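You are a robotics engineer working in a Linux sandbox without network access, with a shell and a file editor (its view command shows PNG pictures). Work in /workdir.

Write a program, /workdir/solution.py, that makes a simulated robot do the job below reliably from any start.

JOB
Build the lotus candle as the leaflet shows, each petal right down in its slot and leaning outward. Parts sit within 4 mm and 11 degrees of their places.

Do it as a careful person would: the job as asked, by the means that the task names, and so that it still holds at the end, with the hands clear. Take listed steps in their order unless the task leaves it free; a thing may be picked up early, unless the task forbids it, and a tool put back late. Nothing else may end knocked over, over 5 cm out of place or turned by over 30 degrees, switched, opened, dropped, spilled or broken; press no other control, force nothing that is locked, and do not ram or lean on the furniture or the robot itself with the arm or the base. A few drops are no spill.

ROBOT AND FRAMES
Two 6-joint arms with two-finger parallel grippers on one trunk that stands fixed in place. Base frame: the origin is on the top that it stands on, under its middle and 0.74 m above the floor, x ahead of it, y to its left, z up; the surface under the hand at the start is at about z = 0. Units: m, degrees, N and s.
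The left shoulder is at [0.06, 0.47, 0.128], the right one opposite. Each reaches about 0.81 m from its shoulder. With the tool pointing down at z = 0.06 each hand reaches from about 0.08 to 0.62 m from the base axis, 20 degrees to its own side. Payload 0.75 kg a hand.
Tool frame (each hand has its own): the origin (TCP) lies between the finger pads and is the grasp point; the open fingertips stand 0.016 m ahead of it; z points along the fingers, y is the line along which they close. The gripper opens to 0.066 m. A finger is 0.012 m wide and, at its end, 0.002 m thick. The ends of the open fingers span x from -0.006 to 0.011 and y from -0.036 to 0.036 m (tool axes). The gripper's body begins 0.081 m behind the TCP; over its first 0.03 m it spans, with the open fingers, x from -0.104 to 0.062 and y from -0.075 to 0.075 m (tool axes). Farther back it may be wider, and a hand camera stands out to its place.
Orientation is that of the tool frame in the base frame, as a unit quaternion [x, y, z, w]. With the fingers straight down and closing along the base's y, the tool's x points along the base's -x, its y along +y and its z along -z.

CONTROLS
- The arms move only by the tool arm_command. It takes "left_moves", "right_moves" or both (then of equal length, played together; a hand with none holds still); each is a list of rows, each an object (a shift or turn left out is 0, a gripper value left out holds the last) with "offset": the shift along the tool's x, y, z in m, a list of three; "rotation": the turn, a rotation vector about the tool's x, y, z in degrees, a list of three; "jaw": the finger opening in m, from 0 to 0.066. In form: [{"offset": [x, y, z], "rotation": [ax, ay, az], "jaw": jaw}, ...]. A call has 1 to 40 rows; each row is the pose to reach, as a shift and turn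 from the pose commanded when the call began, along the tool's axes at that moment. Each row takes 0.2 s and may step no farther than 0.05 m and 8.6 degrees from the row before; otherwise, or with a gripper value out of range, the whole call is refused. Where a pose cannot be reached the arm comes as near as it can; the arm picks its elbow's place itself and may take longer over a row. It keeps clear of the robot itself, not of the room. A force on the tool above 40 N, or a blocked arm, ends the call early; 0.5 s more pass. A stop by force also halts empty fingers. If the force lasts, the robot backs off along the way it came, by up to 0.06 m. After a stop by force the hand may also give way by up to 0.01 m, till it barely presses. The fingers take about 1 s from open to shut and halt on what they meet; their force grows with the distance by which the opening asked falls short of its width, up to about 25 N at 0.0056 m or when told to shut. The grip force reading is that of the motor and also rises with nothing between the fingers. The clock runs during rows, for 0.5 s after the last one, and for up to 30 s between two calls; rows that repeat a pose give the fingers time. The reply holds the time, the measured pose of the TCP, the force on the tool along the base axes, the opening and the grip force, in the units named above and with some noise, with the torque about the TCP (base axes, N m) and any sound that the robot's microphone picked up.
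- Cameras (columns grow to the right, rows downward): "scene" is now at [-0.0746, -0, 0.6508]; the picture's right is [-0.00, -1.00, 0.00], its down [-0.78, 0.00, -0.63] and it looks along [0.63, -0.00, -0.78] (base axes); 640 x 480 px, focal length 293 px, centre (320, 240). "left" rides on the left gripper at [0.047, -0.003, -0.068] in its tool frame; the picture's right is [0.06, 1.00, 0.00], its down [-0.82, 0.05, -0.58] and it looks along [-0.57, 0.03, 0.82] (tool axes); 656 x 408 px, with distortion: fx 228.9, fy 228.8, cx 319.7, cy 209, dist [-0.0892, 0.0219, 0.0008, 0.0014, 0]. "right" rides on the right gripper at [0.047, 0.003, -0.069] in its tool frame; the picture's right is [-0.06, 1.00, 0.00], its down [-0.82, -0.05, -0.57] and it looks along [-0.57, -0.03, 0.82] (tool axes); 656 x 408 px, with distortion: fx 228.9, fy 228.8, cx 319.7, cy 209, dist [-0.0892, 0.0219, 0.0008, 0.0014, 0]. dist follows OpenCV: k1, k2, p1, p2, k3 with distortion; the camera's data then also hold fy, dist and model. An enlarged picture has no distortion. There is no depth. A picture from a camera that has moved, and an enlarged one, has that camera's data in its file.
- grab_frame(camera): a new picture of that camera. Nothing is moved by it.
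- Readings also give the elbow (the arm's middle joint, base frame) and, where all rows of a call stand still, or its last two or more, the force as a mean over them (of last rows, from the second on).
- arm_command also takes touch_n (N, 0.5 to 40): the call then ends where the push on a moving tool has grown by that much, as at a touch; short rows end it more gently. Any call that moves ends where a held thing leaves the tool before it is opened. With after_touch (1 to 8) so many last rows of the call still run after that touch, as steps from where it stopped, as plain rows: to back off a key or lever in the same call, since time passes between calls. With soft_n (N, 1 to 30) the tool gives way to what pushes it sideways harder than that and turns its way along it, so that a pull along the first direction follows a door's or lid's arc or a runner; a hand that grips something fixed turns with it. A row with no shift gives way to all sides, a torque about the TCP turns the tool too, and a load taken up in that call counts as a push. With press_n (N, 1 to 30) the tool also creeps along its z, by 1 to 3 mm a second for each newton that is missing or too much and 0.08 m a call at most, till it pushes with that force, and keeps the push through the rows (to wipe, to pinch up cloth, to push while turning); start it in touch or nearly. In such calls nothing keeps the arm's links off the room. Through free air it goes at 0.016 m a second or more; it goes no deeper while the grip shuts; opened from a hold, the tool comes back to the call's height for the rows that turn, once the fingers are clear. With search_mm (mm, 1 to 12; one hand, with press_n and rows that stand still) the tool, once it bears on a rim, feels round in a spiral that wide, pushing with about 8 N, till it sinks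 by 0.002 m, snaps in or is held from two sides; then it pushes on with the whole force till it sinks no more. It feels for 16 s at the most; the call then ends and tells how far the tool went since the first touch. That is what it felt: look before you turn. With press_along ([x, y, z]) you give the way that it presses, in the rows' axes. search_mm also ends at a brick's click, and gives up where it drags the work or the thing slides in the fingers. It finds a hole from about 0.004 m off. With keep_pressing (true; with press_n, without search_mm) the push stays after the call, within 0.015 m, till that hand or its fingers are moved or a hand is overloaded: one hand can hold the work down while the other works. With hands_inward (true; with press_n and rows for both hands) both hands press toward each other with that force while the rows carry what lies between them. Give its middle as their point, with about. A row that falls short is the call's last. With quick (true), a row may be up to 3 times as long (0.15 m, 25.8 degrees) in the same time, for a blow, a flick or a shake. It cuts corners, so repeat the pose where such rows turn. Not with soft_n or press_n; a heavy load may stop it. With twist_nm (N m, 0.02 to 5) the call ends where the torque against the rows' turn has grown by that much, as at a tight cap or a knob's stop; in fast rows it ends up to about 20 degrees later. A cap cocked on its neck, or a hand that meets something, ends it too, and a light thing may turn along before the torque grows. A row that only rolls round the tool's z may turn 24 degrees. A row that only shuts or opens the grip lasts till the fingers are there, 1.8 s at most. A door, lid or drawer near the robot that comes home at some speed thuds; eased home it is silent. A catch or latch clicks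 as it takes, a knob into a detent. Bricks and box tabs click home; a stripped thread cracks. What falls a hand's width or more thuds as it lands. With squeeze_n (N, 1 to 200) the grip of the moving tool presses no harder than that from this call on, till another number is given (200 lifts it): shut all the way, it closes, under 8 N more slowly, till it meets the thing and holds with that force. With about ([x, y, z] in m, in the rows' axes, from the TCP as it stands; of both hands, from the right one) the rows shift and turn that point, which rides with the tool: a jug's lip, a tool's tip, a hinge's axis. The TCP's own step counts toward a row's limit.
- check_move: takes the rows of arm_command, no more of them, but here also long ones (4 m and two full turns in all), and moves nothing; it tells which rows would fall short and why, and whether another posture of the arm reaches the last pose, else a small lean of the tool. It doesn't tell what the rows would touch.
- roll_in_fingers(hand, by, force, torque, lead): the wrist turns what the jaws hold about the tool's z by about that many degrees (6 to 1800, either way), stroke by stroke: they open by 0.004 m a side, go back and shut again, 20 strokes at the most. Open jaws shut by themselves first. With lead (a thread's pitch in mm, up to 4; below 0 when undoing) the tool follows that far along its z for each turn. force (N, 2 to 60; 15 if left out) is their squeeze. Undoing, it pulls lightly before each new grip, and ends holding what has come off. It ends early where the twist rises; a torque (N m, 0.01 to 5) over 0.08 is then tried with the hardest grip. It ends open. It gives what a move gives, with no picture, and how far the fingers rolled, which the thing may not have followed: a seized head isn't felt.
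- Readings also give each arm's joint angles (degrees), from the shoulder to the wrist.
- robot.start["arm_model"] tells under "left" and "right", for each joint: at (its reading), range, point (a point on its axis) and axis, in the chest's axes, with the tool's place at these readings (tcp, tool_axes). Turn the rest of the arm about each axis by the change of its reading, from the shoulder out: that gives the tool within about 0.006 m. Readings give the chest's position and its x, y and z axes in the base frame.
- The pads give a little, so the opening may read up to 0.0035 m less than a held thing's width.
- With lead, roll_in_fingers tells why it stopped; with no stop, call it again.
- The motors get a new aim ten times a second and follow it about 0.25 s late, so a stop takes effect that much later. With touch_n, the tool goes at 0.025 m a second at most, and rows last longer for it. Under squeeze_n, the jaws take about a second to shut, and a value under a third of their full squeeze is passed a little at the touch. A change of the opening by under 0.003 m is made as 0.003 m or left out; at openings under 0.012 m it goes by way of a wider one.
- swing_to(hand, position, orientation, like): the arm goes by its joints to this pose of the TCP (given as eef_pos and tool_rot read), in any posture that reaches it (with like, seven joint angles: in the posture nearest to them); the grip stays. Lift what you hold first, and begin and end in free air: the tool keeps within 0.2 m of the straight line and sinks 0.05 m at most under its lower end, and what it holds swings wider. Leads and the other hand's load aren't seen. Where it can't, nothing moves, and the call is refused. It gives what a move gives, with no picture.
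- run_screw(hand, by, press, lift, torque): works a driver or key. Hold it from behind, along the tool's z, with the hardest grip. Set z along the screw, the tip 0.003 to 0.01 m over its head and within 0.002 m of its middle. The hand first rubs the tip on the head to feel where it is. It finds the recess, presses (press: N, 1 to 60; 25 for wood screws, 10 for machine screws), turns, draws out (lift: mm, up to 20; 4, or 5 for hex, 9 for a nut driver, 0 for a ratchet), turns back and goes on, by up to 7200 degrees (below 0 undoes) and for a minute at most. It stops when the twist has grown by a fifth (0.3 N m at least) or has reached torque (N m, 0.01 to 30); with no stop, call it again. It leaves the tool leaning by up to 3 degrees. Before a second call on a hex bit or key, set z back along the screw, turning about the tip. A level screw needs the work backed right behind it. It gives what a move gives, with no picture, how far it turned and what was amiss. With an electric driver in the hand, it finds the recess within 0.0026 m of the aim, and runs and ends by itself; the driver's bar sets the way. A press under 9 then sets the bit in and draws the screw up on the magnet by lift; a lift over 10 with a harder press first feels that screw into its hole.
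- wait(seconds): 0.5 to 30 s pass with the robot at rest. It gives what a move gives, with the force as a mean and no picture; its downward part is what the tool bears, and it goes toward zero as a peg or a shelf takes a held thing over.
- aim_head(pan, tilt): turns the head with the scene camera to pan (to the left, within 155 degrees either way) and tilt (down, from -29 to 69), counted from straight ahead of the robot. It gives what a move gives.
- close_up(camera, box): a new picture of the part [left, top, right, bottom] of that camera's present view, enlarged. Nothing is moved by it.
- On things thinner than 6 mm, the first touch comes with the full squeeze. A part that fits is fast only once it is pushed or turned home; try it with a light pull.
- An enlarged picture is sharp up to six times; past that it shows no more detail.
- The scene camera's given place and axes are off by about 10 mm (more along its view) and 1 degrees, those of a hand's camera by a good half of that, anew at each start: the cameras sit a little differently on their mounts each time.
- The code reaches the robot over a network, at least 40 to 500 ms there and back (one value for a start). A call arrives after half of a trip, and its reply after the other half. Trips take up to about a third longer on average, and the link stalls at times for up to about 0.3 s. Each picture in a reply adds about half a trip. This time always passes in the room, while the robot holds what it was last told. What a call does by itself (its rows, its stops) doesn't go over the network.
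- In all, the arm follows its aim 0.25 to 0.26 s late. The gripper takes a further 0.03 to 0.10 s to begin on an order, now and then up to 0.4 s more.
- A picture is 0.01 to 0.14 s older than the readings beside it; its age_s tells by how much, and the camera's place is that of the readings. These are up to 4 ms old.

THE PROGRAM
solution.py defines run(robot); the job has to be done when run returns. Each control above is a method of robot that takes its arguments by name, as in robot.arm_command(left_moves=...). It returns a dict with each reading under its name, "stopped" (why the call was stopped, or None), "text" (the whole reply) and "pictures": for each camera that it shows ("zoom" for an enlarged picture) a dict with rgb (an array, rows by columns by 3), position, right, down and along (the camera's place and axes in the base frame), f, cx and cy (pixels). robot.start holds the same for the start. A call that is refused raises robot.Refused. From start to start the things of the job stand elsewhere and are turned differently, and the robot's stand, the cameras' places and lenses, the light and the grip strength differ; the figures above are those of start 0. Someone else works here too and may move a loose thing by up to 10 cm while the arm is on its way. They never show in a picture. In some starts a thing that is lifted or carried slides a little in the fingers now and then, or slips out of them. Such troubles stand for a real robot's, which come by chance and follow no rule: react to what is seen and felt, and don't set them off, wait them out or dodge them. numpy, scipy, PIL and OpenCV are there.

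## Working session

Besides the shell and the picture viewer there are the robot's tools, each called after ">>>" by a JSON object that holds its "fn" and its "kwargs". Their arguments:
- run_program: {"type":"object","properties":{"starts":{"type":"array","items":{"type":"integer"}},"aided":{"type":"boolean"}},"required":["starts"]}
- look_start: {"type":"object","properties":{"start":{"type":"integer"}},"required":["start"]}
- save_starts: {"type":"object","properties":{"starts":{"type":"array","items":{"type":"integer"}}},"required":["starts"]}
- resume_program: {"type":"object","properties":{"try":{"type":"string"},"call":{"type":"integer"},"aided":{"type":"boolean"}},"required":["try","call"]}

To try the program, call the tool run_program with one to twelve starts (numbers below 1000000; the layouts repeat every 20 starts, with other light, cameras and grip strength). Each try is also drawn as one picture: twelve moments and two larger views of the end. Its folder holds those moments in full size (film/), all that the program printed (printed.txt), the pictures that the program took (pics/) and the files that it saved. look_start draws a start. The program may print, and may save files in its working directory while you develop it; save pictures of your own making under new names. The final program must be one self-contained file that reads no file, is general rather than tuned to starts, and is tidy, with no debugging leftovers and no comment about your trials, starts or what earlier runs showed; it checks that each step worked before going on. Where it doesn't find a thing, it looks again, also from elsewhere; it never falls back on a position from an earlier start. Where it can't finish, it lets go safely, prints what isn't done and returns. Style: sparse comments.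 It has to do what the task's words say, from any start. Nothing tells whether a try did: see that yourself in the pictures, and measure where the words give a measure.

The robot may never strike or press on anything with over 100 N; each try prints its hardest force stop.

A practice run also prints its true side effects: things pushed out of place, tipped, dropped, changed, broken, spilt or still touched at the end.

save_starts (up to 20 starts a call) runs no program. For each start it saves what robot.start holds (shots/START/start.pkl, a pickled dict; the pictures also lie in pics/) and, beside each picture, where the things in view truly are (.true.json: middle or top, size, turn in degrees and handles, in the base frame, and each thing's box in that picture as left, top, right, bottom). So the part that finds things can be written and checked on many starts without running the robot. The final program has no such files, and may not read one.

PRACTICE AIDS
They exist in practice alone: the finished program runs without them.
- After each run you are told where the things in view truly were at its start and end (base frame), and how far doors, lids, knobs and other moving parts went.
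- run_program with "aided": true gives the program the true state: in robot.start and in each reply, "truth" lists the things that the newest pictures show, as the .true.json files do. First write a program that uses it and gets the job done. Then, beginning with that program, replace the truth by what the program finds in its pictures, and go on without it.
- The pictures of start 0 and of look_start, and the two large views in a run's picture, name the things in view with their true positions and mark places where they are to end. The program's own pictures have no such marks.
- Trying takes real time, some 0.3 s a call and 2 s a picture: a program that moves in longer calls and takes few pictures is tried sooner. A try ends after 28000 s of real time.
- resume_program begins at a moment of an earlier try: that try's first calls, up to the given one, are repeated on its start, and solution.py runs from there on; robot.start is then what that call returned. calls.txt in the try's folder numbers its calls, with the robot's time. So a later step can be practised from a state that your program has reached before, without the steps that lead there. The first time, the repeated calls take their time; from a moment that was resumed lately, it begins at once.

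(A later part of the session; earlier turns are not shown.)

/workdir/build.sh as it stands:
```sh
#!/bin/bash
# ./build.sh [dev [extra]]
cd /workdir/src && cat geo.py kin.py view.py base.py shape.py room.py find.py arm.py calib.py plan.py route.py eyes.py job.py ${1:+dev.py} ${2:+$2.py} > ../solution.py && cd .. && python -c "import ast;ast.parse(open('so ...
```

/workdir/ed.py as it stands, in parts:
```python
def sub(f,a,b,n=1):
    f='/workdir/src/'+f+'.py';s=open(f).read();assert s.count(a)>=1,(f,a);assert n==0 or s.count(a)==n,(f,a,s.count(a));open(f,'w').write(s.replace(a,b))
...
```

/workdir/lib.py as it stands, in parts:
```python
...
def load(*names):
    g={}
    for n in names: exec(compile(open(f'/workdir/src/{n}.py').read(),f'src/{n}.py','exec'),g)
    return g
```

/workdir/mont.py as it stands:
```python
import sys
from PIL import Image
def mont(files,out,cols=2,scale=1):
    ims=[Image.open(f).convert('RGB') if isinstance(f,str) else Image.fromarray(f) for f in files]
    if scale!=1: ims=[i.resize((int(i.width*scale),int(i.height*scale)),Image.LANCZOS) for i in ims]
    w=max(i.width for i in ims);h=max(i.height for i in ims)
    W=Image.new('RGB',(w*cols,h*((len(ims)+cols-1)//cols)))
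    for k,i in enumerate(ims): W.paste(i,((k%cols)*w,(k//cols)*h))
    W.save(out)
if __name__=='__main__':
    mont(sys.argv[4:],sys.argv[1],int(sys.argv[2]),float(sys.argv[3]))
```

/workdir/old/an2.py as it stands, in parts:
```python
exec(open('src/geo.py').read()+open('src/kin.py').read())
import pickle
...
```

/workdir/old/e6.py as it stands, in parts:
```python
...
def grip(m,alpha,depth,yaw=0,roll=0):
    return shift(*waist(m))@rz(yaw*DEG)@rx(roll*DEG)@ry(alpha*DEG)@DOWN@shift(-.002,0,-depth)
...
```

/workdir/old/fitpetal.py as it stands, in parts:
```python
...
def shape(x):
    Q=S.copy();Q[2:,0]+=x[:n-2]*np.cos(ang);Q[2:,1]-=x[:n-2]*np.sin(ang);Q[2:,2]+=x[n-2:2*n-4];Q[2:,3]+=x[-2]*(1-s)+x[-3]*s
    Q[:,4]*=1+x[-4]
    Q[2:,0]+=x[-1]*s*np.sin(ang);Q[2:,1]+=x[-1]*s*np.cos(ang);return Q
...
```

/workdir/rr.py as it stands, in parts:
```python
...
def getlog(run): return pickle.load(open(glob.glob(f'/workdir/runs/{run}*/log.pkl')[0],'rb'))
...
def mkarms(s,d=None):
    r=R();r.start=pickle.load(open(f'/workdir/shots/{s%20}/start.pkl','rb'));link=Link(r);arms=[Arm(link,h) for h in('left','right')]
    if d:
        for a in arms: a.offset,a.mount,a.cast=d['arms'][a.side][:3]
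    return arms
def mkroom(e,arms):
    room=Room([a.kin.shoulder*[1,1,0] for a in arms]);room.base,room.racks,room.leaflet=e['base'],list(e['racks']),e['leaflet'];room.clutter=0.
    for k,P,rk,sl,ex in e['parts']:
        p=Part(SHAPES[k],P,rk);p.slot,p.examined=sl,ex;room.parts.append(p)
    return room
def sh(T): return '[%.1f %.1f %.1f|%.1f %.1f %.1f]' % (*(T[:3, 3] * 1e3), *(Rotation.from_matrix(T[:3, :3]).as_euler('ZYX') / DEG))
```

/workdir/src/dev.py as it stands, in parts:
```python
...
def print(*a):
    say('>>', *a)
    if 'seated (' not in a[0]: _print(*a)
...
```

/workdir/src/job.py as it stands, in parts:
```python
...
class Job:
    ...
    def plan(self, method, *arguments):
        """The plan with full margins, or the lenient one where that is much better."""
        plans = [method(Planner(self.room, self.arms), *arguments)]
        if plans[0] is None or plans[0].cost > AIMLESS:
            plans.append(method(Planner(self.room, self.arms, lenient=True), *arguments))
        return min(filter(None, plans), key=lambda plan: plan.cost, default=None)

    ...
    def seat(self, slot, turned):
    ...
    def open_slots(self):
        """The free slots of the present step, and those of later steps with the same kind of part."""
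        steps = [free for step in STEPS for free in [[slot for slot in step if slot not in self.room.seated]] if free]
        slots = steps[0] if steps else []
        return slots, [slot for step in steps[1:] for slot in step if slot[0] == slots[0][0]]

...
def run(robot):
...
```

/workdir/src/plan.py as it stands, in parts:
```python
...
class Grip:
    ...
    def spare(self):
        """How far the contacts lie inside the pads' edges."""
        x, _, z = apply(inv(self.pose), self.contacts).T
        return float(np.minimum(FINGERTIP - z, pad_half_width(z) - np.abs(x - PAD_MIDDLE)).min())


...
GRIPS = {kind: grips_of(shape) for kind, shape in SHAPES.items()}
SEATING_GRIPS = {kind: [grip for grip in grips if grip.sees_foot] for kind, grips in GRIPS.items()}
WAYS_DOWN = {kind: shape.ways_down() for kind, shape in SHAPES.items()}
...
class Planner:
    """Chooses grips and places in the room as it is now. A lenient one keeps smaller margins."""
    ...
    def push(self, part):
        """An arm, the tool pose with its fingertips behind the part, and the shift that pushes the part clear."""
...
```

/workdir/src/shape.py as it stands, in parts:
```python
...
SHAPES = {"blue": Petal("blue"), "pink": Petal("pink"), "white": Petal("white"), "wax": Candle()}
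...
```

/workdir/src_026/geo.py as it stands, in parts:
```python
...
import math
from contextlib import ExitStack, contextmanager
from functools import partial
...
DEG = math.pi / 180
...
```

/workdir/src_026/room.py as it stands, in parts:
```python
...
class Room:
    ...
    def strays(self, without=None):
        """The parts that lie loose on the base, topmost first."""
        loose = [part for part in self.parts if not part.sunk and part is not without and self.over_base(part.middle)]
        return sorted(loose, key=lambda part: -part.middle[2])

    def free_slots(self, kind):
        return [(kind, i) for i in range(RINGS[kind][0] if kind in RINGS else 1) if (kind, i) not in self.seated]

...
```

```bash
cd /workdir && cat src/arm.py src/route.py src/dev.py src/x1.py; cat rr.py; cat t31.py t32.py t33.py
```

```text
# ---------------------------------------------------------------- moving an arm

ROW_SHIFT, ROW_TURN = 0.046, 8.2 * DEG
JAW_OPEN = 0.066


class Trouble(Exception):
    """A step did not go as planned."""


class Stopped(Trouble):
    """A move ended early: on force, short of its goal or because something left the fingers."""


class Arm:
    """Moves in true joint angles: the readings plus their calibrated offsets."""

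    def __init__(self, link, side):
        self.link, self.side = link, side
        self.kin = Kinematics(link.reading, side)
        self.offset = np.zeros(6)
        self.mount = inv(self.kin.forward(self.read)) @ given_pose(link.robot.start["pictures"][side])
        self.given_mount = self.mount.copy()
        self.cast = np.zeros(2)
        self.command = self.read
        self.learned = np.zeros((2, 6))
        self.jaw = JAW_OPEN

    @property
    def read(self):
        return self.kin.measured(self.link.reading, self.side)

    @property
    def q(self):
        return self.read + self.offset

    @property
    def pose(self):
        return self.kin.forward(self.q)

    @property
    def opening(self):
        return self.link.reading[self.side + "_opening"]

    def solve(self, pose, margin=1.5 * DEG):
        q = self.kin.inverse(pose)
        if q is None:
            return None
        q[5] = self.offset[5] + wrap(q[5] - self.offset[5])
        return q if self.allows(q, margin) else None

    def allows(self, q, margin=1.5 * DEG):
        return q is not None and self.kin.margin(q - self.offset) > margin and q[4] > 12 * DEG and q[2] > 20 * DEG + margin

    def lead(self, q, way):
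        """How far the command must be from q for the joints to hold there, or to move that way."""
        frames = self.kin.frames(q)
        axes = self.kin.axes(frames)
        masses = [(1, 0.55, frames[2]), (2, 1.1, frames[3]), (4, 1.0, frames[5] @ shift(x=0.09))]
        load = np.zeros(6)
        for last, mass, T in masses:
            for j in range(1, last + 1):
                arm = T[:3, 3] - frames[j][:3, 3]
                load[j] += mass * (arm[0] * axes[j, 1] - arm[1] * axes[j, 0])
        sag = -load * np.array([0, 1.13, 0.7, 2.5, 2.5, 0]) * DEG
        friction = np.array([0.15, 0.55, 0.42, 0.16, 0.18, 0.2]) * DEG + np.array([0, 0.42, 0, 0, 0, 0]) * np.abs(sag)
        up, down = sag + friction + self.learned[0], sag - friction + self.learned[1]
        return (up + down) / 2 + way * (up - down) / 2

    def swing(self, q):
        """Goes to q by an absolute command, so that the commanded pose is known again."""
        command = q - self.offset + self.lead(q, np.zeros(6))
        T = self.kin.forward(command)
        self.link.call("swing_to", hand=self.side, position=T[:3, 3].tolist(),
                       orientation=Rotation.from_matrix(T[:3, :3]).as_quat().tolist(),
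                       like=np.insert(command / DEG, 2, 0.0).tolist())
        self.command = command

    def rows(self, commands):
        origin = inv(self.kin.forward(self.command))
        steps = [to_vector(origin @ self.kin.forward(command)) for command in commands[:40]]
        return [{"offset": v[:3].tolist(), "rotation": (v[3:] / DEG).tolist()}
                for v in itertools.takewhile(lambda v: norm(v[3:]) < 172 * DEG, steps)]

    def would_fall_short(self, postures):
        rows = self.rows([q - self.offset for q in postures])
        return "fall short" in self.link.call("check_move", **{self.side + "_moves": rows})["text"]

    def lose_command(self, reason):
        self.command = self.read + self.lead(self.q, np.zeros(6))
        raise Stopped(reason)

    def send(self, commands, jaw, **options):
        """Plays joint commands as rows, in as many calls as that takes."""
        while commands:
            rows = self.rows(commands)
            if jaw is not None:
                rows[0]["jaw"] = self.jaw = float(min(jaw, JAW_OPEN))
            reply = self.link.call("arm_command", **{self.side + "_moves": rows}, **options)
            self.command, commands = commands[len(rows) - 1], commands[len(rows):]
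            if reply["stopped"] or "out of reach" in reply["text"]:
                self.lose_command(reply["stopped"] or f"the {self.side} arm fell short")

    def follow(self, *legs, jaw=None, learn=True):
        """Runs through legs, each of joint waypoints and a share of the top speed; leaves the joints unstrained."""
        start = self.q
        points = []
        for path, pace in legs:
            points += timed(self.kin, [points[-1] if points else start] + list(path), pace)
        commands, way = [], np.zeros(6)
        for before, q in zip([start] + points, points):
            step = q - before
            way = np.where(np.abs(step) > 0.003 * DEG, np.sign(step), way)
            if len(legs) == len(legs[0][0]) == 1:
                way = np.clip((points[-1] - start) / (0.06 * DEG), -1, 1)
            commands.append(q - self.offset + self.lead(q, way))
        goal = points[-1]
        commands += [commands[-1], goal - self.offset + self.lead(goal, np.zeros(6))]
        self.send(within_row_limits(self.kin, self.command, commands), jaw)
        if gap(self.pose, self.kin.forward(goal))[0] > 25 * MM:
            self.lose_command(f"the {self.side} arm fell short")
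        if learn and np.abs(goal - self.q).max() < 2 * DEG:
            miss = np.clip(goal - self.q, -0.6 * DEG, 0.6 * DEG)
            for j in np.flatnonzero(np.abs(way) > 0.9):
                self.learned[int(way[j] < 0), j] += 0.25 * miss[j]
            self.learned = np.clip(self.learned, -0.8 * DEG, 0.8 * DEG)

    def set_jaw(self, opening, **options):
        self.send([self.command] * 2, opening, **options)

    def glide(self, goal, pace, **options):
        self.follow((self.line(goal), pace), **options)

    def settle(self, goal, slack=0.6 * MM, weights=(1, 1, 1)):
        """Corrects what the joints' friction has left over."""
        for _ in range(3):
            if norm((self.pose - goal)[:3, 3] * weights) > slack:
                self.glide(goal, 0.2)

    def line(self, goal, start=None):
        """Joint waypoints along the straight way to a tool pose."""
        q = self.q if start is None else start
        origin = self.kin.forward(q)
        far, turned = gap(origin, goal)
        count = int(max(far / 0.012, turned / (6 * DEG))) + 1
        path = []
        for i in range(1, count + 1):
            q = self.kin.inverse(blend(origin, goal, i / count), q)
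            if not self.allows(q, 0.0):
                raise Trouble(f"the {self.side} arm cannot go straight there")
            path.append(q)
        return path


def row_share(A, B):
    far, turned = gap(A, B)
    return max(far / ROW_SHIFT, turned / ROW_TURN)


def timed(kin, path, pace):
    """One point a row along the joint path, easing in and out."""
    fine = [path[0]]
    for a, b in zip(path, path[1:]):
        count = int(np.abs(b - a).max() / (8 * DEG)) + 1
        fine += [a + (b - a) * i / count for i in range(1, count + 1)]
    poses = [kin.forward(q) for q in fine]
    costs = [max(row_share(A, B), np.abs(b - a).max() / (12 * DEG), 1e-6)
             for A, B, a, b in zip(poses, poses[1:], fine, fine[1:])]
    clock = np.r_[0, np.cumsum(costs)] / (0.9 * pace)
    count = int(math.ceil(clock[-1] + (1.0 if clock[-1] > 1 else 0.0)))
    speeds = np.ones(count)
    if count > 2:
        speeds[0], speeds[-1] = 0.6, 0.4
    times = np.cumsum(speeds) / speeds.sum() * clock[-1]
    return list(np.array([np.interp(times, clock, column) for column in np.array(fine).T]).T)


def within_row_limits(kin, start, commands):
    out = []
    for before, command in zip([start] + commands, commands):
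        count = int(row_share(kin.forward(before), kin.forward(command)) / 1.02) + 1
        count += count > 1
        out += [before + (command - before) * i / count for i in range(1, count + 1)]
    return out


class Link:
    """The robot and its newest readings."""

    def __init__(self, robot):
        self.robot = robot
        self.reading = robot.start

    def call(self, name, **arguments):
        reply = getattr(self.robot, name)(**arguments)
        if "time_s" in reply:
            self.reading = reply
        return reply


# ---------------------------------------------------------------- ways through the air

PARK = np.array([0, -25, 85, 0, 100, 0]) * DEG
CRUISE = 0.112
SIGHT = unit(np.array([0, -0.33, 1]))


class Router:
    """Finds ways for a hand, given with its load as points in the tool's frame."""

    def __init__(self, arm, heights, points, margin):
        self.arm, self.points, self.margin = arm, points, margin
        self.tight, self.roomy = heights, heights.grown(margin)

    def clearance(self, heights, q):
        return heights.clearance(np.vstack([apply(self.arm.kin.forward(q), self.points), arm_points(self.arm, q)]))

    def clear(self, heights, a, b, least=0.0):
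        far, turned = gap(self.arm.kin.forward(a), self.arm.kin.forward(b))
        postures = np.linspace(a, b, int(max(far / (6 * MM), np.abs(b - a).max() / (3 * DEG))) + 2)
        return all(self.clearance(heights, q) > least for start in range(8) for q in postures[start::8])

    def lifted(self, q, height, pull=0.0, swerve=0.0):
        """The posture with the hand's lowest point that high, drawn toward the shoulder or off that line."""
        kin = self.arm.kin
        T = kin.forward(q)
        inward = unit((kin.shoulder - kin.frames(q)[4][:3, 3]) * [1, 1, 0])
        offset = apply(rz(swerve), inward * pull) + [0, 0, max(height - apply(T, self.points)[:, 2].min(), 0.0)]
        for extra in (0, 0.01, 0.02, 0.035, 0.05, 0.08):
            high = kin.inverse(moved(T, offset + inward * extra), q)
            if self.arm.allows(high, 0.5 * DEG) and not folds_onto_itself(self.arm, high):
                return high
        high = q.copy()
        while apply(kin.forward(high), self.points)[:, 2].min() < height and high[1] > -80 * DEG:
            high[1] -= 2 * DEG
        return high

    def exits(self, q):
        """High postures that the hand reaches from q without touching anything, the plainest first."""
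        least = min(self.clearance(self.tight, q), 0.0) - 1.5 * MM
        sidesteps = [(0, 0)] + list(itertools.product((0.04, 0.1), np.array([0, 70, -70, 140, -140]) * DEG))
        for rise, (pull, swerve) in itertools.product((0, 0.03, 0.07, 0.14), sidesteps):
            high = self.lifted(q, CRUISE + rise, pull, swerve)
            if self.clearance(self.roomy, high) > 0 and self.clear(self.tight, q, high, least):
                if not pull or leeway(self.arm, high) > DOUBT:
                    yield high

    def retreat(self, highs):
        """One of these postures from which the arm can draw in, and the drawn-in posture."""
        for high in highs:
            drawn_in = np.r_[high[0], PARK[1:5], high[5]]
            if self.clear(self.roomy, high, drawn_in):
                return [high, drawn_in]
        return None

    def way(self, goal):
        """The high postures by which the hand crosses over to the goal, or None."""
        for count in (1, 4, 50):
            firsts, lasts = (list(itertools.islice(self.exits(q), count)) for q in (self.arm.q, goal))
            for i, j in sorted(itertools.product(range(len(firsts)), range(len(lasts))), key=sum)[:150]:
                if self.clear(self.roomy, firsts[i], lasts[j]):
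                    return [firsts[i], lasts[j]]
            out, back = (self.retreat(highs) if count > 1 else None for highs in (firsts, lasts))
            if out and back and self.clear(self.roomy, out[1], back[1]):
                return out + back[::-1]
        return None

    def viewpoints(self, point, distances, slant):
        """Postures in free air from which the camera sees the point, each with the direction of sight."""
        found = []
        for far, lean, yaw in itertools.product(distances, leans((18, 36)), range(0, 360, 20)):
            T = lean @ rz(yaw * DEG) @ DOWN
            camera = T @ self.arm.mount
            ray = camera[:3, :3] @ SIGHT
            T = moved(T, point - ray * far - camera[:3, 3])
            q = self.arm.solve(T, 6 * DEG) if -ray[2] > math.cos(slant) else None
            if q is None or folds_onto_itself(self.arm, q) or self.clearance(self.roomy, q) < 0:
                continue
            if apply(T, self.points)[:, 2].min() > 2 * self.margin and leeway(self.arm, q) > DOUBT:
                found.append((q, ray))
        return found


def most_different(postures, count):
    spread = np.array(postures) * [1, 1, 1, 1.5, 1.5, 0.7]
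    chosen = [0]
    while len(chosen) < min(count, len(postures)):
        chosen.append(int(np.min([np.linalg.norm(spread - spread[i], axis=1) for i in chosen], 0).argmax()))
    return [postures[i] for i in chosen]


# ---- development only
import pickle, time, traceback
LOG = []
def _sh(T):
    return '[%.1f %.1f %.1f|%.1f %.1f %.1f]' % (*(T[:3, 3] * 1e3), *(Rotation.from_matrix(T[:3, :3]).as_euler('ZYX') / DEG))
def _shv(T):
    v = to_vector(T); return '[%.1f %.1f %.1f|%.1f %.1f %.1f]' % (*(v[:3] * 1e3), *(v[3:] / DEG))
OUT = []
JOB = []
def say(*a):
    j = JOB[0]
    OUT.append('%6.1f #%d ' % (j.link.reading['time_s'], CALLS[0]) + ' '.join(str(x) for x in a))
CALLS = [0]
_print = print
def print(*a):
    say('>>', *a)
    if 'seated (' not in a[0]: _print(*a)
def wrap_method(cls, name, after=None, before=None):
    old = getattr(cls, name)
    def new(self, *a, **k):
        if before: before(self, *a, **k)
        t = time.process_time()
        r = old(self, *a, **k)
        if after: after(self, r, time.process_time() - t, *a, **k)
        return r
    setattr(cls, name, new)
def _call(self, r, t, name, **k):
    CALLS[0] += 1
    snd = [l for l in r.get('text', '').split('\n') if any(w in l.lower() for w in ('sound', 'heard', 'short', 'reach', 'thud'))]
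    if r.get('stopped') or snd: say('CALL', name, r.get('stopped'), snd)
wrap_method(Link, 'call', _call)
_vinit = View.__init__
def _view(self, picture, *a, **k):
    _vinit(self, picture, *a, **k)
    self.n = len(LOG)
    p = dict(picture); p['rgb'] = cv2.imencode('.jpg', picture['rgb'][..., ::-1], [1, 96])[1]
    LOG.append(dict(p=p, view=self.pose, cast=self.cast, call=CALLS[0], room=_room(JOB[0].room), fits=[]))
View.__init__ = _view
def _room(r):
    return dict(base=r.base, leaflet=r.leaflet, racks=list(r.racks), parts=[(p.shape.kind, p.pose, p.racked, p.slot, p.examined) for p in r.parts])
def _hand(self, v, t, arm, *a, **k):
    LOG[v.n].update(covered=cv2.imencode('.png', v.covered)[1], side=arm.side, tool=arm.pose, opening=arm.opening)
wrap_method(Eyes, 'hand', _hand)
def _fp(self, f, t, v, part, prior, *a, **k):
    LOG[v.n]['fits'].append((part.shape.kind, f.pose)); C = shift(*part.shape.middle)
    say('  v%d part %.2f n%d' % (v.n, f.score, f.count), _shv(inv(part.pose @ C) @ f.pose @ C))
wrap_method(Eyes, 'fit_part', _fp)
def _fs(self, f, t, v, *a, **k):
    LOG[v.n]['fits'].append(('base', f.pose)); say('  v%d base %.2f n%d' % (v.n, f.score, f.count), _shv(inv(self.room.base) @ f.pose))
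wrap_method(Eyes, 'fit_slots', _fs); wrap_method(Eyes, 'fit_flower', _fs)
def _add(self, r, t, arm, v, f): say('  v%d cal %s %.2f' % (v.n, arm.side, f.score), np.round(arm.offset / DEG, 1), 'misfit %.1f' % np.median(self.misfits()))
wrap_method(Calibration, 'add', _add)
wrap_method(Job, 'calibrate', lambda s, r, t: say('calibrated', r, _sh(s.room.base)))
wrap_method(Eyes, 'survey', lambda s, r, t: say('survey %.0fs v%d' % (t, len(LOG) - 1), len(s.room.racks), ' '.join('%s%s(%d,%d)' % (p.shape.kind[:2], 'R' if p.racked else 'L', *(p.middle[:2] * 1e3)) for p in s.room.parts if not p.slot), 'seated', len(s.room.seated)))
def _id(s, r, t, views, *a):
    if r: [LOG[v.n]['fits'].append((r.shape.kind, r.pose)) for v in views]
    say('identify %.0fs' % t, [v.n for v in views], r and (_sh(r.pose), r.racked))
wrap_method(Eyes, 'identify', _id)
wrap_method(Finder, 'part_at', lambda s, r, t, a, views, e: len(views) > 1 and say('   part_at %.2f' % r[1]))
wrap_method(Planner, 'next_hop', lambda s, h, t, *a: say('plan %.0fs' % t, h and 'w%d %s %s %s->%s p%d k%.1f c%.1f open%d' % (h.grip.width * 1e3, h.arm.side, 'R' if h.part.racked else 'L', _sh(h.source), h.slot or ('table', h.goal), h.grip.pitch / DEG, h.grip.cost, h.cost, (h.grip.opening - h.grip.width) * 1e3 + .5)))
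def _sj(s, r, t, o, **k): say('  jaw %.1f -> %.1f' % (o * 1e3, s.opening * 1e3))
wrap_method(Arm, 'set_jaw', _sj)
def _gl(s, r, t, goal, *a, **k):
    e = (s.pose - goal)[:3, 3] * 1e3
    if norm(e) > 1: say('  glide miss', np.round(e, 1))
wrap_method(Arm, 'glide', lambda s, r, t, goal, *a, **k: norm((s.pose - goal)[:3, 3]) > .002 and _gl(s, r, t, goal))
MOVES = []
def _f0(s, *legs, **k): MOVES.append(dict(side=s.side, start=s.q, goal=legs[-1][0][-1], pace=legs[-1][1], legs=[l[0] for l in legs], learned=s.learned.copy(), learn=k.get('learn', True), call=CALLS[0]))
wrap_method(Arm, 'follow', lambda s, r, t, *a, **k: MOVES[-1].update(end=s.q, offset=s.offset), _f0)
_sits = Room.sits
def sits(pose, seat, h):
    r = _sits(pose, seat, h)
    if norm((pose - seat)[:3, 3]) < .02: say('  sits', r, _shv(inv(seat) @ pose))
    return r
Room.sits = staticmethod(sits)
for n in ('seat', 'lay', 'set_down', 'recover', 'search', 'follow_base', 'examine', 'push', 'make_room'):
    wrap_method(Job, n, before=lambda s, *a, n=n, **k: say(n, a[0] if n == 'seat' else _sh(a[0]) if n == 'lay' else ''))
_jinit = Job.__init__
def _job(self, robot):
    _jinit(self, robot); JOB.append(self)
Job.__init__ = _job
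_run = run
def run(robot):
    try:
        _run(robot)
    except Exception:
        _print(traceback.format_exc()[-1500:])
    finally:
        j = JOB[0]; _print('time %.0f calls %d seated %d' % (j.link.reading['time_s'], CALLS[0], len(j.room.seated)))
        open('dev.txt', 'w').write('\n'.join(OUT) + '\n')
        pickle.dump(dict(log=LOG, moves=MOVES, room=_room(j.room), arms={a.side: (a.offset, a.mount, a.cast) for a in j.arms}), open('log.pkl', 'wb'))


# ---- experiment: let parts fall on the way
_follow = Arm.follow
X = {}
def xfollow(self, *legs, **k):
    j = JOB[0]
    if not X:
        rng = X['rng'] = np.random.default_rng(int(abs(sum(j.link.robot.start['left_eef_pos'])) * 1e6))
        X['at'] = {int(n): int(rng.choice([0, 0, 1, 1, 2])) for n in (rng.integers(2, 9), rng.integers(9, 14), rng.integers(14, 18))}
    n = len(j.room.seated)
    if j.held and j.held.arm is self and j.seating_now is not None:
        j.seating_now += 1
        if X['at'].get(n) == j.seating_now - 1:
            k = X['at'].pop(n)
            pts = []
            for path, pace in legs: pts += timed(self.kin, [pts[-1] if pts else self.q] + list(path), pace)
            _follow(self, (pts[:max(int(len(pts) * X['rng'].uniform(.1, 1)), 1)], min(l[1] for l in legs)))
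            P = self.pose @ inv(j.held.grip.pose)
            _print('DROP', j.held.part.shape.kind, n, 'leg', k, np.round(P[:3, 3] * 1e3), 'from base %.0f' % (norm((P - j.room.base)[:2, 3]) * 1e3))
            say('DROP'); self.set_jaw(j.held.grip.opening); self.set_jaw(0.0)
            self.lose_command('dropped')
    return _follow(self, *legs, **k)
Arm.follow = xfollow
Job.seating_now = None
_seat = Job.seat
def xseat(self, *a):
    self.seating_now = 0
    try: return _seat(self, *a)
    finally: self.seating_now = None
Job.seat = xseat
# helpers: rebuild room/arms from a logged run
from lib import *
import glob,collections,time
globals().update(load('geo','kin','view','base','shape','room','find','arm','calib','plan','route','eyes'))
from mont import mont
def getlog(run): return pickle.load(open(glob.glob(f'/workdir/runs/{run}*/log.pkl')[0],'rb'))
def getview(e):
    p=dict(e['p']);p['rgb']=cv2.imdecode(p['rgb'],1)[...,::-1].copy();v=View(p,e['view'],e['cast'])
    if 'covered' in e: v.covered=cv2.imdecode(e['covered'],0)
    return v,p['rgb']
class R: pass
def mkarms(s,d=None):
    r=R();r.start=pickle.load(open(f'/workdir/shots/{s%20}/start.pkl','rb'));link=Link(r);arms=[Arm(link,h) for h in('left','right')]
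    if d:
        for a in arms: a.offset,a.mount,a.cast=d['arms'][a.side][:3]
    return arms
def mkroom(e,arms):
    room=Room([a.kin.shoulder*[1,1,0] for a in arms]);room.base,room.racks,room.leaflet=e['base'],list(e['racks']),e['leaflet'];room.clutter=0.
    for k,P,rk,sl,ex in e['parts']:
        p=Part(SHAPES[k],P,rk);p.slot,p.examined=sl,ex;room.parts.append(p)
    return room
def sh(T): return '[%.1f %.1f %.1f|%.1f %.1f %.1f]' % (*(T[:3, 3] * 1e3), *(Rotation.from_matrix(T[:3, :3]).as_euler('ZYX') / DEG))
# offline smoke test of Job planning paths with a logged room
from rr import *
globals().update(load('geo','kin','view','base','shape','room','find','arm','calib','plan','route','eyes','job'))
d=getlog('024_start27');arms=mkarms(27,d)
vs=[getview(d['log'][n])[0] for n in(272,273)];room=mkroom(d['log'][272]['room'],arms);ey=Eyes(arms[0].link,room);room.parts=list(room.seated.values())
r=ey.identify(vs,SHAPES['white'],room.base[:3,3]+[.07,0,.04]);ey.adopt(r);print(room.strays())
j=Job.__new__(Job);j.room,j.arms,j.eyes,j.held,j.busy=room,arms,ey,None,None
j.fetch=lambda hop:print('fetch',hop.part.shape.kind,hop.part.slot,hop.arm.side,hop.cost,hop.grip.pitch/DEG);j.push=lambda *a:print('push',a[-1])
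j.surveyed='white';j.searches=0
t=time.time();print(j.advance(),time.time()-t)
t=time.time();a,o=j.outlooks(r.middle,(.15,.19),r);print(a.side,len(o),np.round(np.percentile([x[2] for x in o],[0,25,50,75,100]),2),time.time()-t)
from rr import *
d=getlog('026_start56');arms=mkarms(56,d);room=mkroom(d['room'],arms)
p=[p for p in room.parts if p.shape.kind=='pink' and not p.slot][0];print(sh(p.pose),p.middle,[sh(r) for r in room.racks])
for k in range(5):
    pl=Planner(room,arms,True)
    if k==0: print(np.round(np.array(pl.slides(p))[:,:2]*1e3).tolist())
    arm,tool,off=pl.push(p);room.vain.append(tool)
    qs=[arm.solve(moved(tool,off*s),0) for s in(0,.25,.5,1)]
    print(sh(tool),np.round(off*1e3),[round(leeway(arm,q,FORK)*1e3) for q in qs]);print('   ',np.round(qs[0]/DEG),np.round(qs[-1]/DEG))
d=getlog('023_start36')
for m in d['moves']:
    if 367<=m['call']<378: print(m['call'],sh(arms[1].kin.forward(m['goal'])),np.round(m['goal']/DEG))
from rr import *
d=getlog('026_start51');arms=mkarms(51,d)
K={a.side:a for a in arms}
for m in d['moves']:
    if 354<=m['call']<368 or 379<=m['call']<390: print(m['call'],m['side'],sh(K[m['side']].kin.forward(m['goal'])),np.round((K[m['side']].kin.forward(m['end'])-K[m['side']].kin.forward(m['goal']))[:3,3]*1e3,1))
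room=mkroom(d['log'][120]['room'],arms);p=[p for p in room.parts if p.shape.kind=='blue' and not p.slot][0];print(sh(p.pose),p.middle*1e3,sh(room.base))
pl=Planner(room,arms,True);print(np.round(np.array(pl.slides(p))[:,:2]*1e3).tolist())
```

```bash
cd /workdir && python - <<'E'
from ed import *
sub('src/geo.py','from contextlib','from collections import namedtuple\nfrom contextlib')
E
./build.sh dev && cat lib.py && cat > t34.py <<'E'
from rr import *
for k,s in SHAPES.items():
    print(k,np.round(np.array(s.stages)/DEG),s.prop_gap,len(GRIPS[k]),len(SEATING_GRIPS[k]),[(round(c,1),st) for c,p,st in WAYS_DOWN[k]], np.round(np.array(getattr(s,'toppling',[0]))/DEG))
    print(collections.Counter(round(g.width*1e3) for g in GRIPS[k]))
E
time python t34.py
```

```text
2704 solution.py
import sys,pickle
import numpy as np
np.set_printoptions(precision=2,suppress=True,linewidth=200)
def load(*names):
    g={}
    for n in names: exec(compile(open(f'/workdir/src/{n}.py').read(),f'src/{n}.py','exec'),g)
    return gTraceback (most recent call last):
  File "<stdin>", line 2, in <module>
  File "/workdir/ed.py", line 2, in sub
    f='/workdir/src/'+f+'.py';s=open(f).read();assert s.count(a)>=1,(f,a);assert n==0 or s.count(a)==n,(f,a,s.count(a));open(f,'w').write(s.replace(a,b))
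                                ~~~~^^^
FileNotFoundError: [Errno 2] No such file or directory: '/workdir/src/src/geo.py.py'
Traceback (most recent call last):
  File "/workdir/t34.py", line 1, in <module>
    from rr import *
  File "/workdir/rr.py", line 4, in <module>
    globals().update(load('geo','kin','view','base','shape','room','find','arm','calib','plan','route','eyes'))
                     ~~~~^^^^^^^^^^^^^^^^^^^^^^^^^^^^^^^^^^^^^^^^^^^^^^^^^^^^^^^^^^^^^^^^^^^^^^^^^^^^^^^^^^^^^
  File "/workdir/lib.py", line 6, in load
    for n in names: exec(compile(open(f'/workdir/src/{n}.py').read(),f'src/{n}.py','exec'),g)
                    ~~~~^^^^^^^^^^^^^^^^^^^^^^^^^^^^^^^^^^^^^^^^^^^^^^^^^^^^^^^^^^^^^^^^^^^^^
  File "src/plan.py", line 125, in <module>
    Laying = namedtuple("Laying", "cost pose rested")
             ^^^^^^^^^^
NameError: name 'namedtuple' is not defined

real	0m2.582s
user	0m1.997s
sys	0m0.178s
```

```bash
cd /workdir && cat ed.py; python - <<'E'
from ed import *
sub('geo','from contextlib','from collections import namedtuple\nfrom contextlib')
E
./build.sh dev; time python t34.py; nproc
```

```text
def sub(f,a,b,n=1):
    f='/workdir/src/'+f+'.py';s=open(f).read();assert s.count(a)>=1,(f,a);assert n==0 or s.count(a)==n,(f,a,s.count(a));open(f,'w').write(s.replace(a,b))
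def between(f,a,b,new):
    f='/workdir/src/'+f+'.py';s=open(f).read();assert s.count(a)==1,(f,a,s.count(a));i=s.index(a);j=s.index(b,i+1) if b else len(s);open(f,'w').write(s[:i]+new+s[j:])
2705 solution.py
blue [  54. -139.] None 1420 93 [(0.0, 0), (0.0, 1), (0.6, 0), (0.6, 0), (1.2, 0), (1.2, 0), (2.0, 0), (2.6, 0), (2.4, 0), (2.4, 0), (3.5, 0), (3.5, 0)] [ -9. 122.]
Counter({41: 952, 16: 316, 6: 152})
pink [  69. -119.] None 1578 113 [(0.0, 0), (0.0, 1), (0.6, 0), (0.6, 0), (1.2, 0), (1.2, 0), (2.0, 0), (2.6, 0), (2.4, 0), (2.4, 0), (3.5, 0), (3.5, 0)] [  2. 140.]
Counter({37: 1036, 16: 406, 6: 136})
white [  59.   82. -103.] 0.017394945576032238 1718 119 [(0.0, 0), (0.0, 1), (0.0, 2), (0.6, 1), (0.6, 1), (1.2, 1), (1.2, 1), (2.0, 1), (2.6, 1), (2.4, 1), (2.4, 1), (3.5, 1), (3.5, 1)] [  9. 157.]
Counter({31: 1124, 16: 426, 6: 168})
wax [ 0. 90.] None 72 7 [(0.0, 0), (0.0, 1)] [0.]
Counter({31: 72})
2
real	0m2.779s
user	0m2.380s
sys	0m0.126s
```

```bash
cd /workdir && cat > t35.py <<'E'
from rr import *
import sys
globals().update(load('geo','kin','view','base','shape','room','find','arm','calib','plan','route','eyes','job'))
import rr
for k in('Room','Part','SHAPES','Arm','Link'): setattr(rr,k,globals()[k])
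def job(run,n):
    d=getlog(run);arms=mkarms(int(run.split('start')[1]),d);room=mkroom(d['room'] if n is None else d['log'][n]['room'],arms)
    j=Job.__new__(Job);j.room,j.arms,j.held,j.busy=room,arms,None,None
    return j
def desc(h): return h and 'w%d %s %s->%s p%d k%.1f c%.1f open%d spare %.1f'%(h.grip.width*1e3,h.arm.side,sh(h.source),h.slot or('table',h.goal),h.grip.pitch/DEG,h.grip.cost,h.cost,(h.grip.opening-h.grip.width)*1e3+.5,h.grip.spare()*1e3)
def play(j,n=5):
    room=j.room
    for i in range(n):
        slots,later=j.open_slots()
        if not slots: return
        kind=slots[0][0]
        parts=room.strays()[:1] or [p for p in room.parts if p.shape.kind==kind and not p.slot]
        for p in parts: p.examined=True
        t=time.time();h=j.plan(Planner.next_hop,parts,slots,later);print('  hop %.0fs'%(time.time()-t),desc(h))
        if not h:
            for p in parts:
                t=time.time();pu=Planner(room,j.arms,True).push(p);print('  push %.0fs'%(time.time()-t),sh(p.pose),pu and (pu[0].side,sh(pu[1]),np.round(pu[2]*1e3)))
            return
        p=h.part;p.racked=False
        if h.slot: p.slot=h.slot;p.pose=room.seat(h.slot);continue
        t=time.time();l=j.plan(Planner.laying,h.arm,p,h.grip,[h.goal] if h.goal and h.goal[0]==p.shape.kind else room.free_slots(p.shape.kind)[:1]);print('  lay %.0fs'%(time.time()-t),l and ('%.1f'%l.cost,sh(l.pose),sh(l.rested)))
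        if not l: return
        p.pose=l.rested
if __name__=='__main__':
  for a in sys.argv[1:]:
    run,n,*k=a.split(':');print(a);j=job(run,int(n) if n else None)
    print('  ',[(p.shape.kind,sh(p.pose)) for p in j.room.parts if not p.sunk])
    play(j,int(k[0]) if k else 4)
E
python t35.py 026_start51:120 026_start51:228 026_start54: 026_start56: 026_start57:
```

```text
026_start51:120
   [('wax', '[169.6 -210.5 0.0|-4.9 0.0 0.0]'), ('blue', '[325.2 12.9 19.4|-19.6 -39.4 -123.9]')]
  hop 5s None
  push 1s [325.2 12.9 19.4|-19.6 -39.4 -123.9] ('left', '[312.2 37.1 39.9|-180.0 0.0 -160.0]', array([30.,  0.,  0.]))
026_start51:228
   [('blue', '[389.3 -193.7 36.6|73.7 -35.5 -82.7]'), ('pink', '[379.5 -153.0 23.2|-69.6 19.0 -0.5]'), ('wax', '[169.7 -210.6 -0.0|85.0 0.0 -0.1]')]
  hop 1s w6 right [379.5 -153.0 23.2|-69.6 19.0 -0.5]->('table', None) p31 k4.0 c70.0 open13 spare 5.0
  lay 0s None
026_start54:
   [('wax', '[149.8 0.2 -0.0|37.1 -0.3 -0.2]'), ('pink', '[230.0 -35.5 11.5|-108.8 -60.9 179.5]')]
  hop 21s w37 left [230.0 -35.5 11.5|-108.8 -60.9 179.5]->('table', ('pink', 0)) p119 k0.0 c19.0 open13 spare 1.0
  lay 7s ('17.6', '[91.3 132.4 12.0|-60.0 -60.8 180.0]', '[91.3 132.4 11.5|-60.0 -60.8 180.0]')
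  hop 8s w16 left [91.3 132.4 11.5|-60.0 -60.8 180.0]->('table', ('pink', 0)) p160 k1.0 c5.3 open13 spare 6.3
  lay 4s ('3.8', '[100.2 150.0 61.7|-0.0 46.2 180.0]', '[118.4 150.0 2.3|180.0 68.8 0.0]')
  hop 0s w37 left [118.4 150.0 2.3|180.0 68.8 0.0]->('pink', 0) p-30 k0.0 c1.1 open13 spare 4.1
  hop 1s w31 right [324.6 -186.0 8.2|-2.8 3.6 0.1]->('white', 1) p-20 k0.3 c0.4 open13 spare 7.2
026_start56:
   [('pink', '[212.0 -443.4 2.0|-111.9 67.7 0.1]'), ('wax', '[171.6 -121.7 -0.0|18.8 -0.1 -0.2]')]
  hop 8s w37 right [212.0 -443.4 2.0|-111.9 67.7 0.1]->('table', ('pink', 2)) p-89 k1.3 c8.4 open13 spare 1.1
  lay 3s ('1.2', '[163.3 -239.2 2.8|150.0 68.8 0.0]', '[163.3 -239.2 2.3|150.0 68.8 0.0]')
  hop 0s w37 right [163.3 -239.2 2.3|150.0 68.8 0.0]->('pink', 2) p-30 k0.0 c1.1 open13 spare 4.1
  hop 0s w31 right [369.9 -280.7 8.1|2.4 3.4 0.2]->('white', 0) p-10 k0.3 c0.3 open13 spare 7.5
  hop 0s w31 right [380.3 -438.6 8.1|5.7 3.5 0.0]->('white', 2) p-10 k0.3 c0.3 open13 spare 7.5
026_start57:
   [('wax', '[200.9 -111.8 -0.0|13.3 0.1 -0.1]'), ('white', '[113.1 -20.0 2.6|0.0 81.6 0.0]')]
  hop 7s w31 left [113.1 -20.0 2.6|0.0 81.6 0.0]->('table', ('white', 1)) p-80 k0.0 c12.5 open13 spare 3.7
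  lay 3s ('12.4', '[162.3 65.8 2.2|4.4 59.0 0.0]', '[162.3 65.8 1.7|4.4 59.0 0.0]')
  hop 8s w31 left [162.3 65.8 1.7|4.4 59.0 0.0]->('table', ('white', 1)) p-60 k0.0 c12.1 open13 spare 8.7
  lay 3s ('12.1', '[283.5 -0.9 2.2|94.4 59.0 -0.0]', '[283.5 -0.9 1.7|94.4 59.0 -0.0]')
  hop 7s w31 left [283.5 -0.9 1.7|94.4 59.0 -0.0]->('table', ('white', 1)) p-60 k0.0 c12.1 open13 spare 8.7
  lay 3s ('12.1', '[283.5 -0.9 2.2|94.4 59.0 -0.0]', '[283.5 -0.9 1.7|94.4 59.0 -0.0]')
  hop 7s w31 left [283.5 -0.9 1.7|94.4 59.0 -0.0]->('table', ('white', 1)) p-60 k0.0 c12.1 open13 spare 8.7
  lay 3s ('12.1', '[283.5 -0.9 2.2|94.4 59.0 -0.0]', '[283.5 -0.9 1.7|94.4 59.0 -0.0]')
```

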